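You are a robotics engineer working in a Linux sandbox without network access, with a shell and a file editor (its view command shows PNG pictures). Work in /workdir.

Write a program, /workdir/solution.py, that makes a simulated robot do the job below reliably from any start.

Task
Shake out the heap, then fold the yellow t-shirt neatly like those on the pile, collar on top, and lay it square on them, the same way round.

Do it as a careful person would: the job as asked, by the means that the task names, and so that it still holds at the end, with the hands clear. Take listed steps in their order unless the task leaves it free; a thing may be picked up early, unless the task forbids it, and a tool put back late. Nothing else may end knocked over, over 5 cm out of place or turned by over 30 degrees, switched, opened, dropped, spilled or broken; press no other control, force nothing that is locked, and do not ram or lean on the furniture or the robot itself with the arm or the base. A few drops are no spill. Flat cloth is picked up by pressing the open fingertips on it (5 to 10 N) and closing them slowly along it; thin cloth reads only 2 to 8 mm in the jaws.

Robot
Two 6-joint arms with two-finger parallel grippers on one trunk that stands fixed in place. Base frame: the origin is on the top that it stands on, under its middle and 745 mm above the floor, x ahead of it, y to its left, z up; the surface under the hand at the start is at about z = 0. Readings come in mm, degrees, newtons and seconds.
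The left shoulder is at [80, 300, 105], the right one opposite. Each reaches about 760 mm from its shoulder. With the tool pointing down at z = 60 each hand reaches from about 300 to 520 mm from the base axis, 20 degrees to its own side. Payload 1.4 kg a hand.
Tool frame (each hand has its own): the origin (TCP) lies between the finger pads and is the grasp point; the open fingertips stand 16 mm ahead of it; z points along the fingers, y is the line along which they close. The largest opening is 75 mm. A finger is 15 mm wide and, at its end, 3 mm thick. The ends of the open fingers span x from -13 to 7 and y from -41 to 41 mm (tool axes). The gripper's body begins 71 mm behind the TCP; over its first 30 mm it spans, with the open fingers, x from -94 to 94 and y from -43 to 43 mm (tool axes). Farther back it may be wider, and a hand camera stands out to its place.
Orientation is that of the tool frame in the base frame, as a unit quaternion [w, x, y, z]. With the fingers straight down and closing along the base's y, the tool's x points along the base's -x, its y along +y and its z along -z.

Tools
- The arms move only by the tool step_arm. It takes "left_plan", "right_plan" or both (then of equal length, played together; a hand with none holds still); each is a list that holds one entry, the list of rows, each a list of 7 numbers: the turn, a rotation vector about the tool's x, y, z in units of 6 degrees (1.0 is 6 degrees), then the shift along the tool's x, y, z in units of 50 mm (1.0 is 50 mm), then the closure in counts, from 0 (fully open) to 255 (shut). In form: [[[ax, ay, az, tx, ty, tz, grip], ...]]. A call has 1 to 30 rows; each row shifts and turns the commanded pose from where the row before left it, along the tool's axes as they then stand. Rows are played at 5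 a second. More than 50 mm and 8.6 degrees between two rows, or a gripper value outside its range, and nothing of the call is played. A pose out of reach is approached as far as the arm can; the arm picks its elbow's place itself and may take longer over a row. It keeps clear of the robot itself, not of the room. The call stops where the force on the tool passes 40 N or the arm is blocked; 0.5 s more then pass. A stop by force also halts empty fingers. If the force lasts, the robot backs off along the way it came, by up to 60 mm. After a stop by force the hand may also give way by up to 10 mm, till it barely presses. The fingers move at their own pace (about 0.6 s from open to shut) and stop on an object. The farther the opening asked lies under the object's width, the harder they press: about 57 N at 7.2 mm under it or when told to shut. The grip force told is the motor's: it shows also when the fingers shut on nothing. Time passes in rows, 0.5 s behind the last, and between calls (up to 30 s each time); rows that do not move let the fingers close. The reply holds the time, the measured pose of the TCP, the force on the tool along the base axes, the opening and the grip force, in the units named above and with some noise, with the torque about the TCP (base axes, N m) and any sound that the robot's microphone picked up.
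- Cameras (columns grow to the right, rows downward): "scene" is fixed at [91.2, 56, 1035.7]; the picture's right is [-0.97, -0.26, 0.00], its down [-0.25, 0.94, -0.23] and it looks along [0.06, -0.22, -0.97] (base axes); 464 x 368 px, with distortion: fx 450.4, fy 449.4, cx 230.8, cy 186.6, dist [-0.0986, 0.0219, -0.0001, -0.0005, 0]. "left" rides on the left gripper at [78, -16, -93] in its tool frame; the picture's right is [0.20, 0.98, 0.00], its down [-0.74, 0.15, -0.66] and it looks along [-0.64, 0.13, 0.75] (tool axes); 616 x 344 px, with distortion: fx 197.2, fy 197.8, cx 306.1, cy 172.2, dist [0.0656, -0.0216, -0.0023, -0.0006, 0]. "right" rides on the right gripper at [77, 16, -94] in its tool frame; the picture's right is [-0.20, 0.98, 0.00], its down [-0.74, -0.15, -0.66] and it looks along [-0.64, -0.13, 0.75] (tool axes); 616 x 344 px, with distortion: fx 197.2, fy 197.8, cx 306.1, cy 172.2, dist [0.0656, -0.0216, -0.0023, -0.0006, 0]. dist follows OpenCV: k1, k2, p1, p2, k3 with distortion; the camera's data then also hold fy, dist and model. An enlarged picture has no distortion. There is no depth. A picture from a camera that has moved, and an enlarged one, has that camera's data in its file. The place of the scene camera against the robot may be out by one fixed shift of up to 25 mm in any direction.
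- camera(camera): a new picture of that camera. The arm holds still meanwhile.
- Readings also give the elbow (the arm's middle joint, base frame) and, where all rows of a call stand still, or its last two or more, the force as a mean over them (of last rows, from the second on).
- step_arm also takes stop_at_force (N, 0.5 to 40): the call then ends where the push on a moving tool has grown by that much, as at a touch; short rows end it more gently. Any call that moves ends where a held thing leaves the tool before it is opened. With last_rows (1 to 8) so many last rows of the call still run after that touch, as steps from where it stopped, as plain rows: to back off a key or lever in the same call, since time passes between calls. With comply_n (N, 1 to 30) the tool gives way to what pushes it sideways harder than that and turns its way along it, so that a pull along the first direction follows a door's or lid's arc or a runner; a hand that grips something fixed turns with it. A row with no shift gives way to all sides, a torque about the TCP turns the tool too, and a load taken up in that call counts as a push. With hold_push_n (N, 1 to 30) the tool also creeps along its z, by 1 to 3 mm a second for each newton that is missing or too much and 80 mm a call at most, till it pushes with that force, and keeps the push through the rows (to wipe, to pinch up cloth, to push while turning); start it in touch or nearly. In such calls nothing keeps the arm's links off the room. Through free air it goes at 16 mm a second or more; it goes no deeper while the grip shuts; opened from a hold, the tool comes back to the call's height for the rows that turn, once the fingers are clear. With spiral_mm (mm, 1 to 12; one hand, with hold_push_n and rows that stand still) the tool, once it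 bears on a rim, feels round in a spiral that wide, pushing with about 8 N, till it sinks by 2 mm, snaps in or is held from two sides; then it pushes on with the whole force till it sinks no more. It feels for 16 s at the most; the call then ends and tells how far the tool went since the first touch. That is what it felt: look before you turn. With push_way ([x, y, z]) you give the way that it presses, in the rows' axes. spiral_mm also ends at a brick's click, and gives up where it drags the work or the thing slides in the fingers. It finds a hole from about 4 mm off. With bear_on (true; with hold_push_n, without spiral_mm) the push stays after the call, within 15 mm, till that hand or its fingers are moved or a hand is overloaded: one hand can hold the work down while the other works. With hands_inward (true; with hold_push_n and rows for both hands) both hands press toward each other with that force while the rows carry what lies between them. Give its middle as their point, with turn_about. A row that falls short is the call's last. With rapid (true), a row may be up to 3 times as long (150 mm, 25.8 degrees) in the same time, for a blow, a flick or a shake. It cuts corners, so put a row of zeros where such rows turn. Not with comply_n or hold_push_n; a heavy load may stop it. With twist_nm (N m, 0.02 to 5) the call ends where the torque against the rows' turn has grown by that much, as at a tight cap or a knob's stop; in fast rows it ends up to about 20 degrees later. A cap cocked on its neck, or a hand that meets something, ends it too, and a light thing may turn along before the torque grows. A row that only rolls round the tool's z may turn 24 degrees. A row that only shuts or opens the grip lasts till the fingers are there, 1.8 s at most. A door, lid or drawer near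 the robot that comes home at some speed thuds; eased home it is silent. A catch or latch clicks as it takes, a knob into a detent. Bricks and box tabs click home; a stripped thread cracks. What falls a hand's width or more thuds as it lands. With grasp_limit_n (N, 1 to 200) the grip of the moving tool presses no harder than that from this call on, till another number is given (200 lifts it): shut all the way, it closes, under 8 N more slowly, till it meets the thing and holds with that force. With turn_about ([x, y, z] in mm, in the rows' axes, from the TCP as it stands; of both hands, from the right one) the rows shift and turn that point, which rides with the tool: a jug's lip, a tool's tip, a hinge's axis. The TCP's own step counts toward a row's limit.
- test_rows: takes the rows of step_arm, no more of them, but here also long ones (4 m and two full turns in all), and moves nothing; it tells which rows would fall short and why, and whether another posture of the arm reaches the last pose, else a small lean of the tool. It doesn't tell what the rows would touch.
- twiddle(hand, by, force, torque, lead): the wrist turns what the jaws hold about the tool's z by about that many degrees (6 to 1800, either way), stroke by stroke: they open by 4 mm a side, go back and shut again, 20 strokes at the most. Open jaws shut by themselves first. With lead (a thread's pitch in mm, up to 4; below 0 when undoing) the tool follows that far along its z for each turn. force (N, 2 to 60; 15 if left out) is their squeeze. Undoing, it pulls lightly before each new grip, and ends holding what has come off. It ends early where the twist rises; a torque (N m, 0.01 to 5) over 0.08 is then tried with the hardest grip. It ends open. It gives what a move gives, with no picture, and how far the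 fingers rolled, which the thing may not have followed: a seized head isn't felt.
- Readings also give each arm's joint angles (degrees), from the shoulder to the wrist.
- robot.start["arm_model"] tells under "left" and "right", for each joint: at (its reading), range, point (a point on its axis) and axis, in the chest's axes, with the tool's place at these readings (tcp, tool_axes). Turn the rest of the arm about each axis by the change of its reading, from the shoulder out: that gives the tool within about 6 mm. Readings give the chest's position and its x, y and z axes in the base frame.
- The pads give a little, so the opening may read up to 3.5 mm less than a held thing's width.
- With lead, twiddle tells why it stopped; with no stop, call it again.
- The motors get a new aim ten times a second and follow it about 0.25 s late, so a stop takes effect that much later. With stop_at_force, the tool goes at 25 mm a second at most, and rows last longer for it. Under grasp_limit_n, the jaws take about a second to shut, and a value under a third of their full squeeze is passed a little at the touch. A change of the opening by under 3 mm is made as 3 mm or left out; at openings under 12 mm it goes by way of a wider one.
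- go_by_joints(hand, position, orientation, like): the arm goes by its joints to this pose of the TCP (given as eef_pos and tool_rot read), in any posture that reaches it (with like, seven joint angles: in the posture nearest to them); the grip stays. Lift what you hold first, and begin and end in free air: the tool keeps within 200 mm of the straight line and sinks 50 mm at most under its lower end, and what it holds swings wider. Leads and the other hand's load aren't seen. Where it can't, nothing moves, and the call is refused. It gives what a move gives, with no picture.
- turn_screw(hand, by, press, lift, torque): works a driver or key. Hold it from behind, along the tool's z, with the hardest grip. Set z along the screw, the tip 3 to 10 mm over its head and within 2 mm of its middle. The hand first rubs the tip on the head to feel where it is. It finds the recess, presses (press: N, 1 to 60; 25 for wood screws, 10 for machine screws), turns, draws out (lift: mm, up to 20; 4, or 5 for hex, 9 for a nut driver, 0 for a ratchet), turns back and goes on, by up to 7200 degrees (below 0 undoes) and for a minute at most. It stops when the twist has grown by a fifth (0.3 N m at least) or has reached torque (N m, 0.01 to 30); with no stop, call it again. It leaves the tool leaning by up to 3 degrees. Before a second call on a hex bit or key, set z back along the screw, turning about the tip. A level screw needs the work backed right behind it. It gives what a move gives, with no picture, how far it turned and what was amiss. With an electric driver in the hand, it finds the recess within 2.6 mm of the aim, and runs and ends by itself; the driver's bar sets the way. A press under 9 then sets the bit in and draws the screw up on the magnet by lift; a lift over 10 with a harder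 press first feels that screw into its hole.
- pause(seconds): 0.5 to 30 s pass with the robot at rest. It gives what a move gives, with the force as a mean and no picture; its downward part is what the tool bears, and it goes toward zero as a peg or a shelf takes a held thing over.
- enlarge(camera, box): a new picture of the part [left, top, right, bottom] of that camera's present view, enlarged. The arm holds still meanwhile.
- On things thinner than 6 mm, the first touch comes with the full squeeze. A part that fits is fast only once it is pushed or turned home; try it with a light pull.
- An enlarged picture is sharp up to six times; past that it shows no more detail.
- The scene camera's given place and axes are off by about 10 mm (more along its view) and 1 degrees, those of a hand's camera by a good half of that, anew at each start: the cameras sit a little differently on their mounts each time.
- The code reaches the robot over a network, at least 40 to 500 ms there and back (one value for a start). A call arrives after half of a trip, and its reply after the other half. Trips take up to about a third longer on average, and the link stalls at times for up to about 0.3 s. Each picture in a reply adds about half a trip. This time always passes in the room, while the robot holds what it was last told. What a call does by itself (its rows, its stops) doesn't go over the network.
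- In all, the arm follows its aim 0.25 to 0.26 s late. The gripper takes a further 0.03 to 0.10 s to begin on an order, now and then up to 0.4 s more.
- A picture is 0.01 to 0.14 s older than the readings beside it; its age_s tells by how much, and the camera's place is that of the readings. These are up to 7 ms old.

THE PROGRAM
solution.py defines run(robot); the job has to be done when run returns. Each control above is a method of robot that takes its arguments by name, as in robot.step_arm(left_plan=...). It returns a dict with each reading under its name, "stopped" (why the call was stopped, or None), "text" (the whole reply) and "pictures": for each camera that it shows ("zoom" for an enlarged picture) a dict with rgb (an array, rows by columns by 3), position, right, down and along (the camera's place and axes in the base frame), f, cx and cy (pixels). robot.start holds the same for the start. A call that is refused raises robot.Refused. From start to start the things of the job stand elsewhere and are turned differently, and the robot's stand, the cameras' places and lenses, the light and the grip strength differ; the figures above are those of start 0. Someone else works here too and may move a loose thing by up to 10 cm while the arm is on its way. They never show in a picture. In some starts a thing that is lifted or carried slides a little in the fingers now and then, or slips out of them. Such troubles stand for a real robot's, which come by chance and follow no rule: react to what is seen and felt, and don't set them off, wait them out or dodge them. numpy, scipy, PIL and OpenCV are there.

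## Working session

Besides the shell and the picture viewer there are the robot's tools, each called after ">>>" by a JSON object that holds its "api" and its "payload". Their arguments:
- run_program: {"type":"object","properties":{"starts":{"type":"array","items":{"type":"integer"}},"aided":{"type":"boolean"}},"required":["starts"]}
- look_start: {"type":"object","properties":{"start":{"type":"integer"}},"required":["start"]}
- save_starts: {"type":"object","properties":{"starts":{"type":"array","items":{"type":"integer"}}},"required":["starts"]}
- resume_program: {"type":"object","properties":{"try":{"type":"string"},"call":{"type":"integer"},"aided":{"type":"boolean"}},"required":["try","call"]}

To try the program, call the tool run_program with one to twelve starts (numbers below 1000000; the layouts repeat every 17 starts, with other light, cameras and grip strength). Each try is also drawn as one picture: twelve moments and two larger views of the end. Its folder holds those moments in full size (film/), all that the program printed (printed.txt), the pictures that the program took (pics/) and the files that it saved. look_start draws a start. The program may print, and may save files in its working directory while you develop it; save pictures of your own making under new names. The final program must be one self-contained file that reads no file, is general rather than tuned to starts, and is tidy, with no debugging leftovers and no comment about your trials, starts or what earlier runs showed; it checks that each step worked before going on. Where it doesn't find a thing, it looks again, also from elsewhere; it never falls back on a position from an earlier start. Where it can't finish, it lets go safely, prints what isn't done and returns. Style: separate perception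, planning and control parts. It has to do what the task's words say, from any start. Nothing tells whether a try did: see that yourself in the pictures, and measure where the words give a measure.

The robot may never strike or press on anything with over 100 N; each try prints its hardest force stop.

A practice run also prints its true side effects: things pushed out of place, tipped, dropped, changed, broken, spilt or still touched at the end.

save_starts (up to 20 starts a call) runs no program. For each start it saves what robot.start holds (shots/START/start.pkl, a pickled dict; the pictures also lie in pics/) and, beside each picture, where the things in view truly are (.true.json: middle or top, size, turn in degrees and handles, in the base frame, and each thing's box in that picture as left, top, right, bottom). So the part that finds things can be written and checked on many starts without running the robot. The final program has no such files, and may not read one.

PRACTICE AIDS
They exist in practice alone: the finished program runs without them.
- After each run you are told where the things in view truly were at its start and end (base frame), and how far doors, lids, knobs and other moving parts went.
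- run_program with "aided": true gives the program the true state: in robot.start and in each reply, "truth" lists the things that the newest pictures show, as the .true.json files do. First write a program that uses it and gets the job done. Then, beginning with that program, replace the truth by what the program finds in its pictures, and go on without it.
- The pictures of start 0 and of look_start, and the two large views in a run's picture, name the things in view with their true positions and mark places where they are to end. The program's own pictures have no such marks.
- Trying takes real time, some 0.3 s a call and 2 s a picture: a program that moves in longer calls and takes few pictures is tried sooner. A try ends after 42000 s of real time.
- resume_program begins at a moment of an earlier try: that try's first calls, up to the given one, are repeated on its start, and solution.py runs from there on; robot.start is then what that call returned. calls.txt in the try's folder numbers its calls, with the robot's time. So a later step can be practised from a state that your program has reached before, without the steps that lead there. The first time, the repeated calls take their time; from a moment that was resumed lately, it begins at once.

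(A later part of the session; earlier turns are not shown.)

View /workdir/tmp/b.png

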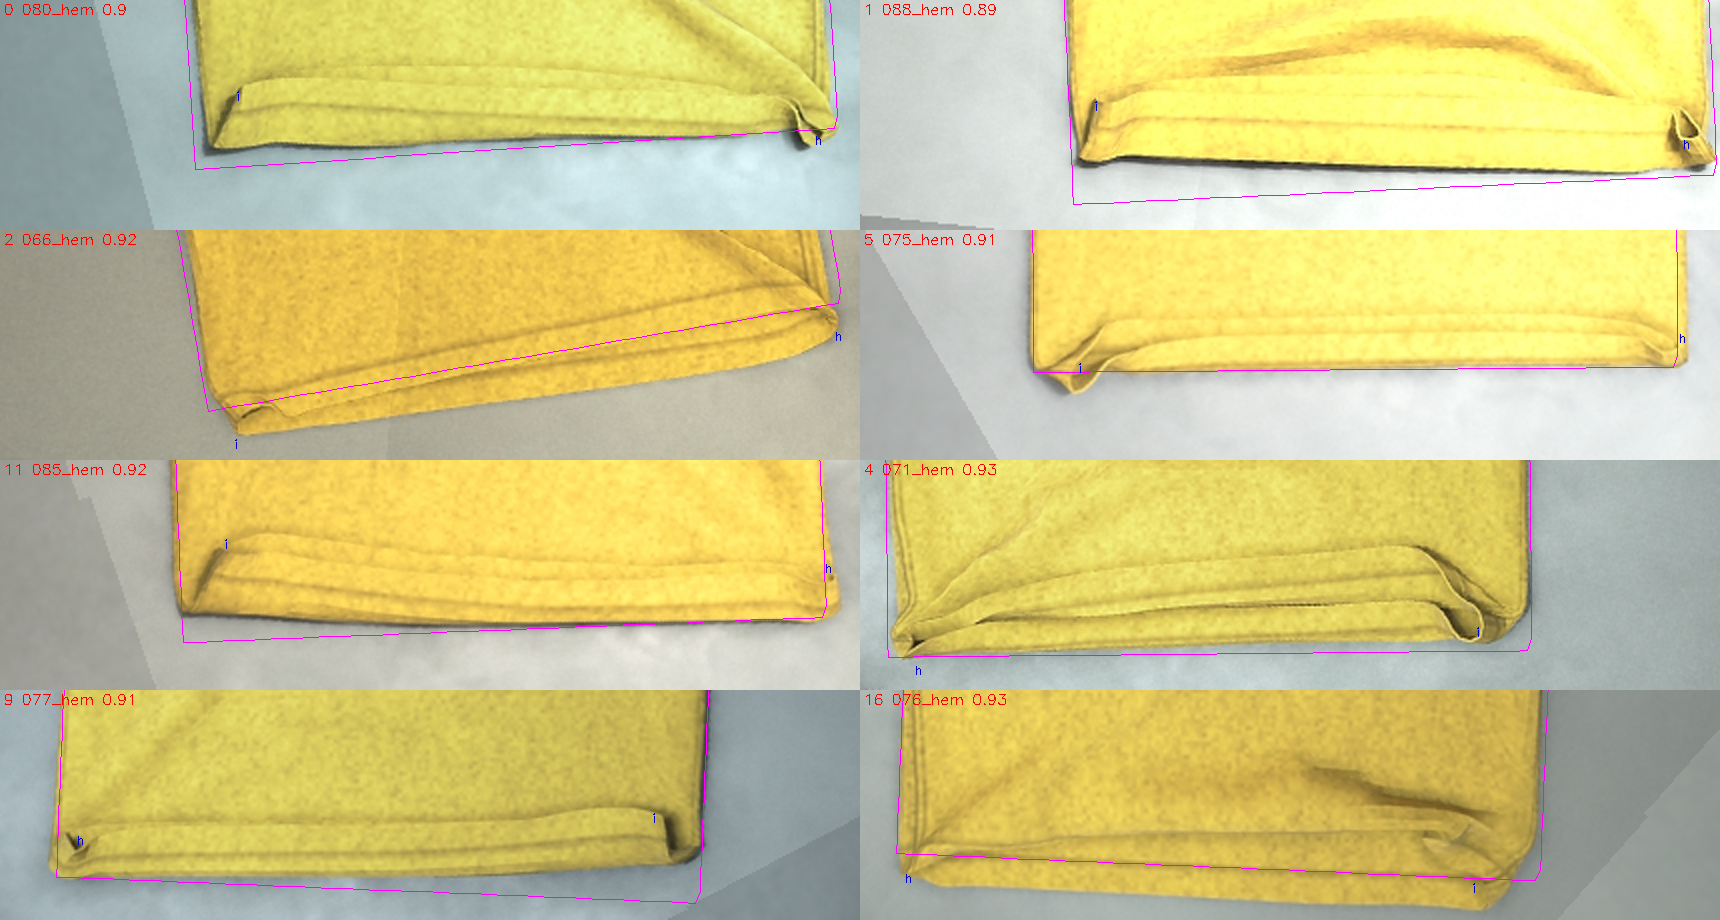

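View /workdir/runs/017_start8/film.png

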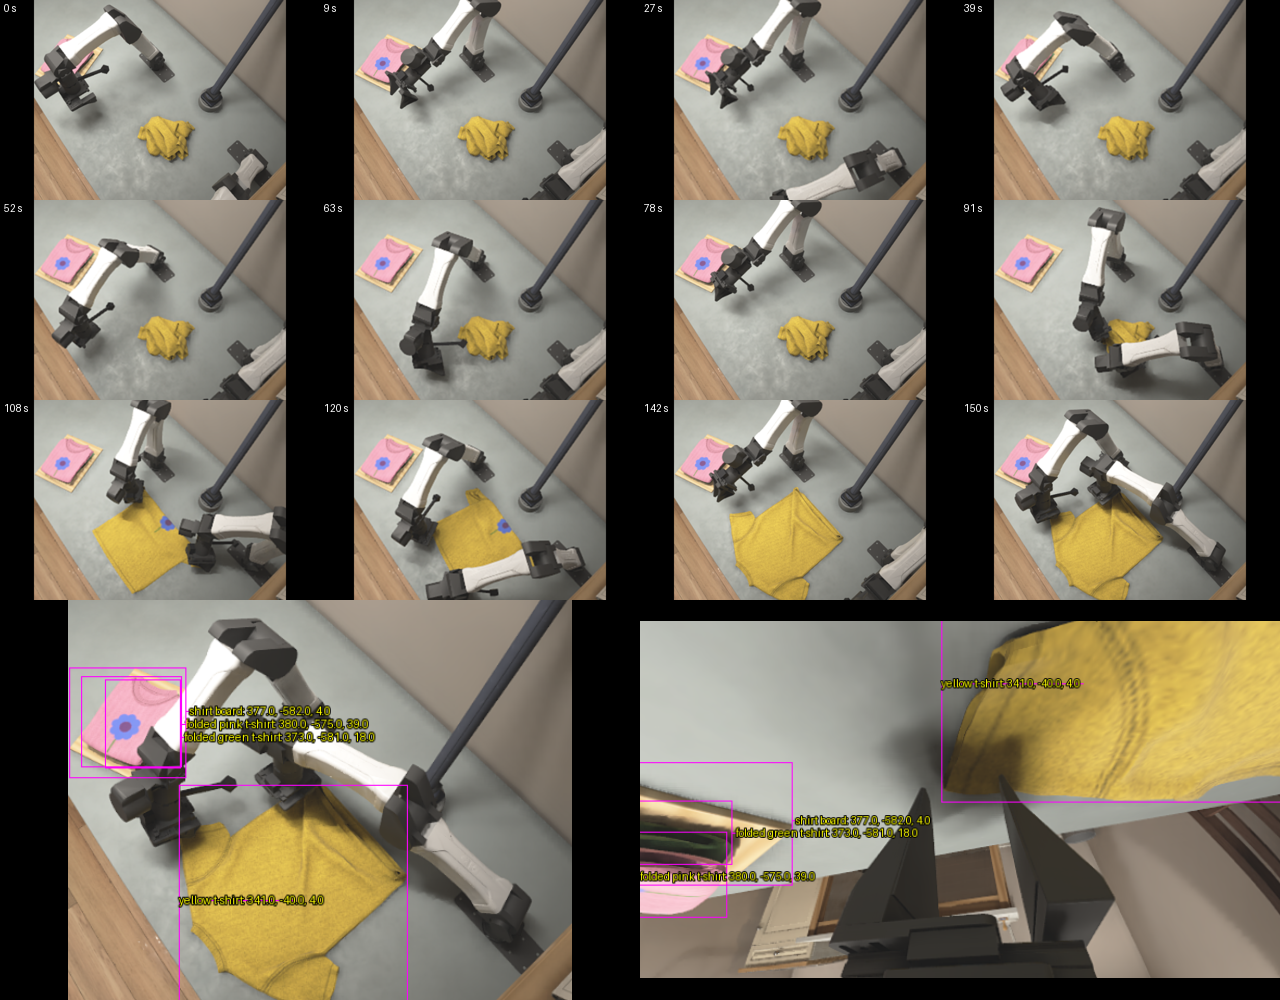

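```bash
cd /workdir && wc -l src/*.py && cat solution.py
```

```text
   46 src/a_head.py
  155 src/b_sight.py
  309 src/c_reach.py
   41 src/ctl0.py
   71 src/d_calib.py
   65 src/dev.py
  111 src/e_arms.py
  153 src/f_station.py
   81 src/g_shirt.py
  127 src/h_moves.py
  282 src/i_plans.py
   97 src/j_job.py
   30 src/kin.py
   38 src/x_ops.py
 1606 total
import sys; sys.path.insert(0,'/workdir/src')
from j_job import *
from dev import *
@guarded
def run(robot):
    s=start_no(); J=Job(robot); dry(J)
    y,shakes={0:(42,1),1:(42,0),2:(42,2),5:(42,1),8:(20,1),11:(42,2),3:(42,1),4:(42,0),6:(42,2),9:(20,1),14:(42,1),16:(42,2)}.get(s%17,(42,1))
    def follow(paths):
        J.arms.play(paths)
        if J.handler.empty(paths): robot.note('SLIPPED',J.handler.empty(paths))
    J.handler.follow=follow
    J.prepare(); g=J.cell.open_side; robot.keep('state',J.cell.offsets,J.station.correction)
    J.open_heap(); fit=J.hang_by_hem(y,shakes)
    if fit<.45: return
    if J.cloth.flower is not None: J.fold_by_hanging(); J.fold_side(g,(1,-1))
    else: J.fold_side(g,[g]); J.fold_side(-g,(1,-1))
    J.fold_across()
    home,fit=J.find_pile(); robot.note('home',home.place(FOLDED_MIDDLE),home.heading,fit,things(robot))
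    pile=J.fetch_pile(home); robot.note(things(robot))
    J.lay_on(pile); robot.note(things(robot))
    end,fit=J.return_pile(pile,home); robot.note('end',end.place(FOLDED_MIDDLE),end.heading,fit,things(robot))
```

```bash
cd /workdir && cat src/a_head.py src/b_sight.py src/g_shirt.py
```

```text
"""Shake out a heaped t-shirt, fold it, and lay it on the pile of folded shirts.

Lengths are in mm and angles in degrees, in the robot's base frame.
"""
import itertools
import re

import cv2
import numpy as np
from scipy import ndimage
from scipy.optimize import least_squares
from scipy.spatial.distance import cdist
from scipy.spatial.transform import Rotation

SIDE = {"left": 1.0, "right": -1.0}
OTHER = {"left": "right", "right": "left"}


class Setback(Exception):
    """A step did not have the effect that it should have had."""


class NoWay(Setback):
    """A step was not begun, because the arms cannot make it."""


def unit(v):
    v = np.asarray(v, float)
    return v / max(np.linalg.norm(v), 1e-9)


def direction(angle):
    return np.array([np.cos(np.radians(angle)), np.sin(np.radians(angle))])


def bearing(v):
    return float(np.degrees(np.arctan2(v[1], v[0])))


def wrap(angle, period=360.0):
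    return (angle + period / 2) % period - period / 2


def turned(points, angle):
    c, s = direction(angle)
    return np.asarray(points, float) @ np.array([[c, s], [-s, c]])
from a_head import *
# =============================================================================
# Perception: cameras and the map of the table
# =============================================================================


class View:
    """A picture with its camera, whose place is corrected by a turn and a shift."""

    def __init__(self, picture, turn=np.eye(3), shift=np.zeros(3)):
        self.rgb = np.ascontiguousarray(picture["rgb"])
        self.position = turn @ picture["position"] + shift
        self.axes = np.array([picture["right"], picture["down"], picture["along"]]) @ turn.T
        self.focal = np.array([picture["f"], picture.get("fy", picture["f"])])
        self.centre = np.array([picture["cx"], picture["cy"]])
        self.dist = np.array(picture.get("dist", np.zeros(5)), float)
        self.size = np.array(self.rgb.shape[1::-1])

    def pixels(self, points):
        """Where points show in the picture; those that the camera cannot see lie far outside it."""
        x, y, z = np.moveaxis((np.asarray(points) - self.position) @ self.axes.T, -1, 0)
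        x, y = x / np.maximum(z, 1.0), y / np.maximum(z, 1.0)
        k1, k2, p1, p2, k3 = self.dist
        r2 = x * x + y * y
        scale = 1 + r2 * (k1 + r2 * (k2 + r2 * k3))
        bent = np.stack([x * scale + 2 * p1 * x * y + p2 * (r2 + 2 * x * x),
                         y * scale + 2 * p2 * x * y + p1 * (r2 + 2 * y * y)], -1)
        return np.where(((r2 < 3.2) & (z > 1))[..., None], bent * self.focal + self.centre, -1000.0)

    def shows(self, points, margin=0.0):
        pixels = self.pixels(points)
        return ((pixels >= margin) & (pixels <= self.size - 1 - margin)).all(-1)

    def rays(self, pixels):
        flat = (np.asarray(pixels, float).reshape(-1, 1, 2) - self.centre) / self.focal
        flat = cv2.undistortPoints(flat, np.eye(3), self.dist).reshape(-1, 2)
        return flat @ self.axes[:2] + self.axes[2]

    def on_level(self, pixels, z=0.0):
        rays = self.rays(pixels)
        return self.position + rays * (z - self.position[2]) / np.minimum(rays[:, 2:], -1e-3)

    def sample(self, points, image=None):
        pixels = self.pixels(points).astype(np.float32)
        return cv2.remap(self.rgb if image is None else image, pixels, None, cv2.INTER_LINEAR,
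                         borderMode=cv2.BORDER_REPLICATE)


def hue_mask(rgb, hues, saturation, value=45):
    h, s, v = np.moveaxis(cv2.cvtColor(rgb.astype(np.float32), cv2.COLOR_RGB2HSV), -1, 0)
    return ((h - hues[0]) % 360 < (hues[1] - hues[0]) % 360) & (s > saturation) & (v > value)


def yellow(rgb):
    """The yellow cloth; the hue that parts it from wood follows the picture's colour cast."""
    plain = rgb[hue_mask(rgb, (38, 72), 0.47) & (rgb.max(-1) < 252)]
    hue = np.median(cv2.cvtColor(plain[None].astype(np.float32), cv2.COLOR_RGB2HSV)[0, :, 0]) if len(plain) else 47.0
    return hue_mask(rgb, (hue - 7, 80), 0.27)


def pink(rgb):
    red, green, blue = np.moveaxis(rgb / np.maximum(rgb.max(-1, keepdims=True), 1).astype(np.float32), -1, 0)
    return (red + blue - 2 * green > np.interp(rgb.max(-1), [60, 110, 250], [0.6, 0.2, 0.08])) & (blue > green - 0.02)


MAP_ORIGIN, MAP_SHAPE = np.array([-140.0, -900.0]), (840, 1800)


def map_points(z):
    x, y = np.indices(MAP_SHAPE, dtype=np.float32) + MAP_ORIGIN[:, None, None].astype(np.float32)
    return np.stack([x, y, np.full_like(x, z)], -1)


def lookup(image, points):
    """The values of a map of the table at these points."""
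    cells = np.clip(np.round(np.asarray(points)[..., :2] - MAP_ORIGIN), 0, np.subtract(MAP_SHAPE, 1)).astype(int)
    return image[cells[..., 0], cells[..., 1]]


def disk(radius):
    return cv2.getStructuringElement(cv2.MORPH_ELLIPSE, (2 * radius + 1, 2 * radius + 1))


def largest_patch(mask):
    labels, count = ndimage.label(mask)
    return labels == np.bincount(labels.ravel())[1:].argmax() + 1 if count else np.zeros(mask.shape, bool)


def depth_within(mask):
    return cv2.distanceTransform(mask.astype(np.uint8), cv2.DIST_L2, 5)


class TableMap:
    """The table from above, one cell a mm, put together from views; later views cover earlier ones."""

    def __init__(self, views, z=4.0):
        points = map_points(z)
        self.rgb, self.seen = np.zeros(MAP_SHAPE + (3,), np.uint8), np.zeros(MAP_SHAPE, bool)
        for view in views:
            rows, columns = np.nonzero(view.shows(points[::12, ::12], -12))
            if len(rows):
                part = np.s_[12 * rows.min():12 * rows.max() + 12, 12 * columns.min():12 * columns.max() + 12]
                shown = view.shows(points[part], 1)
                self.rgb[part][shown], self.seen[part][shown] = view.sample(points[part])[shown], True


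class Patch:
    """The largest patch of a mask on the map: its outline, and how far inside it each cell lies."""

    def __init__(self, mask, seen, name):
        mask = largest_patch(cv2.morphologyEx((mask & seen).astype(np.uint8), cv2.MORPH_CLOSE, disk(2)))
        if mask.sum() < 1500:
            raise Setback(f"the {name} is not in view")
        contour = max(cv2.findContours(mask.astype(np.uint8), cv2.RETR_EXTERNAL, cv2.CHAIN_APPROX_NONE)[0], key=len)
        self.mask = cv2.fillPoly(np.zeros(MAP_SHAPE, np.uint8), [contour], 1) > 0
        self.seen = depth_within(seen) > 4
        self.outline = contour[:, 0, ::-1] + MAP_ORIGIN
        self.area = float(self.mask.sum())
        self.centre = np.argwhere(self.mask).mean(0) + MAP_ORIGIN
        self.inside = depth_within(self.mask) - depth_within(~self.mask)

    def tips(self, radius):
        """Corners of the outline as (point, outward direction, share of their surroundings that is covered)."""
        around = np.argwhere(disk(radius))[::3] - radius
        covered = lookup(self.mask, self.outline[:, None] + around)
        share = ndimage.gaussian_filter1d(covered.mean(1), 2, mode="wrap")
        hidden = ndimage.maximum_filter1d(~lookup(self.seen, self.outline), radius, mode="wrap")
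        sharpest = np.flatnonzero((share == ndimage.minimum_filter1d(share, 45, mode="wrap")) & (share < 0.44) & ~hidden)
        return [(self.outline[k], -unit(around[covered[k]].mean(0)), share[k]) for k in sorted(sharpest, key=share.item)]

    def edge(self, point, outward, breadth=6.0, reach=60.0):
        """Where the outline lies farthest out near a point; the point itself if that is out of view."""
        along, across = turned(self.outline - point, -bearing(outward)).T
        near = np.flatnonzero((abs(along) < reach) & (abs(across) < breadth))
        if not len(near):
            return point
        found = self.outline[near[along[near] > along[near].max() - 3]].mean(0)
        return found if lookup(self.seen, found) else point


def without_specks(mask):
    return cv2.morphologyEx(mask.astype(np.uint8), cv2.MORPH_OPEN, disk(2)) > 0


class Cloth(Patch):
    """A shirt of the given colour on the map, and the middle of its flower print if that shows."""

    def __init__(self, table, colour=yellow):
        self.rgb = table.rgb  # DEV
        smooth = cv2.GaussianBlur(table.rgb, (0, 0), 1.0)
        fabric = without_specks(colour(smooth))
        petals = without_specks(hue_mask(smooth, (205, 265), 0.33, 60)) & (depth_within(~fabric) < 45)
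        super().__init__(fabric | petals, table.seen, colour.__name__ + " shirt")
        petals = np.argwhere(largest_patch(without_specks(hue_mask(smooth, (200, 262), 0.2, 60)) & self.mask))
        self.flower = petals.mean(0) + MAP_ORIGIN if len(petals) > 1500 else None
from b_sight import *
# =============================================================================
# Perception: the shirt's shape
# =============================================================================
# Points of a shirt are (u, v): u runs from the hem to the collar, v across from the middle.

LENGTH, HALF_WIDTH = 415.0, 161.0
HALF_OUTLINE = np.array([(0, HALF_WIDTH), (258, HALF_WIDTH), (240, 202), (316, 240), (368, 139), (404, 61), (LENGTH, 53),
                         (404, 0)])
FLOWER = np.array([275.0, 0.0])
SIDE_FOLD, CROSS_FOLD, PILE_TOP = 92.0, 188.0, 50.0
FOLDED_MIDDLE = np.array([(CROSS_FOLD + LENGTH) / 2, 0.0])


class Frame:
    """A place and a heading on the table."""

    def __init__(self, point, heading, local=(0.0, 0.0)):
        self.origin, self.heading = point - turned(local, heading), float(heading)

    def place(self, points):
        return self.origin + turned(points, self.heading)

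    def local(self, points):
        return turned(np.asarray(points) - self.origin, -self.heading)

    def way(self, local):
        return unit(turned(local, self.heading))


def pattern(sides=(), start=0.0, end=LENGTH):
    """Points round a shirt whose `sides` (1, -1) are folded in, and of which u = `start` to `end` is left."""
    mask = np.zeros((500, 440), np.uint8)
    cv2.fillPoly(mask, [(np.vstack([HALF_OUTLINE, HALF_OUTLINE[::-1] * [1, -1]]) + [10, 250]).astype(np.int32)], 1)
    mask[:, :int(start) + 10] = mask[:, int(end) + 11:] = 0
    for side in sides:
        mask[(np.arange(500) - 250) * side > SIDE_FOLD] = 0
    return cv2.findContours(mask, cv2.RETR_EXTERNAL, cv2.CHAIN_APPROX_NONE)[0][0][::8, 0] - [10.0, 250.0]


FOLDED = pattern((1, -1), CROSS_FOLD)


def match(patch, points, guess, shift=80, turn=25, pivot=None):
    """The frame near `guess` that lays a pattern's points on the outline, and the share of them that lie on it."""
    middle = points.mean(0) if pivot is None else pivot
    steps = np.arange(-shift, shift + 1, 10.0)
    places = guess.place(middle) + np.stack(np.meshgrid(steps, steps), -1).reshape(-1, 2)
    trials = []
    for heading in guess.heading + np.arange(-turn, turn + 1, 5.0):
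        laid = places[:, None] + turned(points - middle, heading)
        score = np.where(lookup(patch.seen, laid), np.exp(-(lookup(patch.inside, laid) / 12)**2), 0.5).mean(1)
        trials.append((score.max(), *places[score.argmax()], heading))

    def misses(values):
        cells = Frame(values[:2], values[2], middle).place(shown) - MAP_ORIGIN
        return ndimage.map_coordinates(patch.inside, cells.T, float, order=1, mode="nearest")

    values = np.array(max(trials)[1:])
    shown = points[lookup(patch.seen, Frame(values[:2], values[2], middle).place(points))]
    if len(shown) < len(points) / 4:
        return guess, 0.0
    values = least_squares(misses, values, loss="cauchy", f_scale=6.0, x_scale=[3.0, 3.0, 1.0]).x
    return Frame(values[:2], wrap(values[2]), middle), float((abs(misses(values)) < 10).mean())


def pink_patch(view, z=PILE_TOP):
    """The area and the middle of the pink patch, taken to lie at height z."""
    try:
        top = Cloth(TableMap([view], z), pink)
    except Setback:
        return 0.0, None
    return top.area, top.centre


def find_pile(view, colour=pink, z=PILE_TOP):
    """The frame of the top shirt on the pile, found by its print and its outline, and how well it fits."""
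    top = Cloth(TableMap([view], z - 4), colour)
    if top.flower is None:
        raise Setback("the print on the pile does not show")
    return match(top, FOLDED, Frame(top.flower, 0.0, FLOWER), 10, 180, FLOWER)
```

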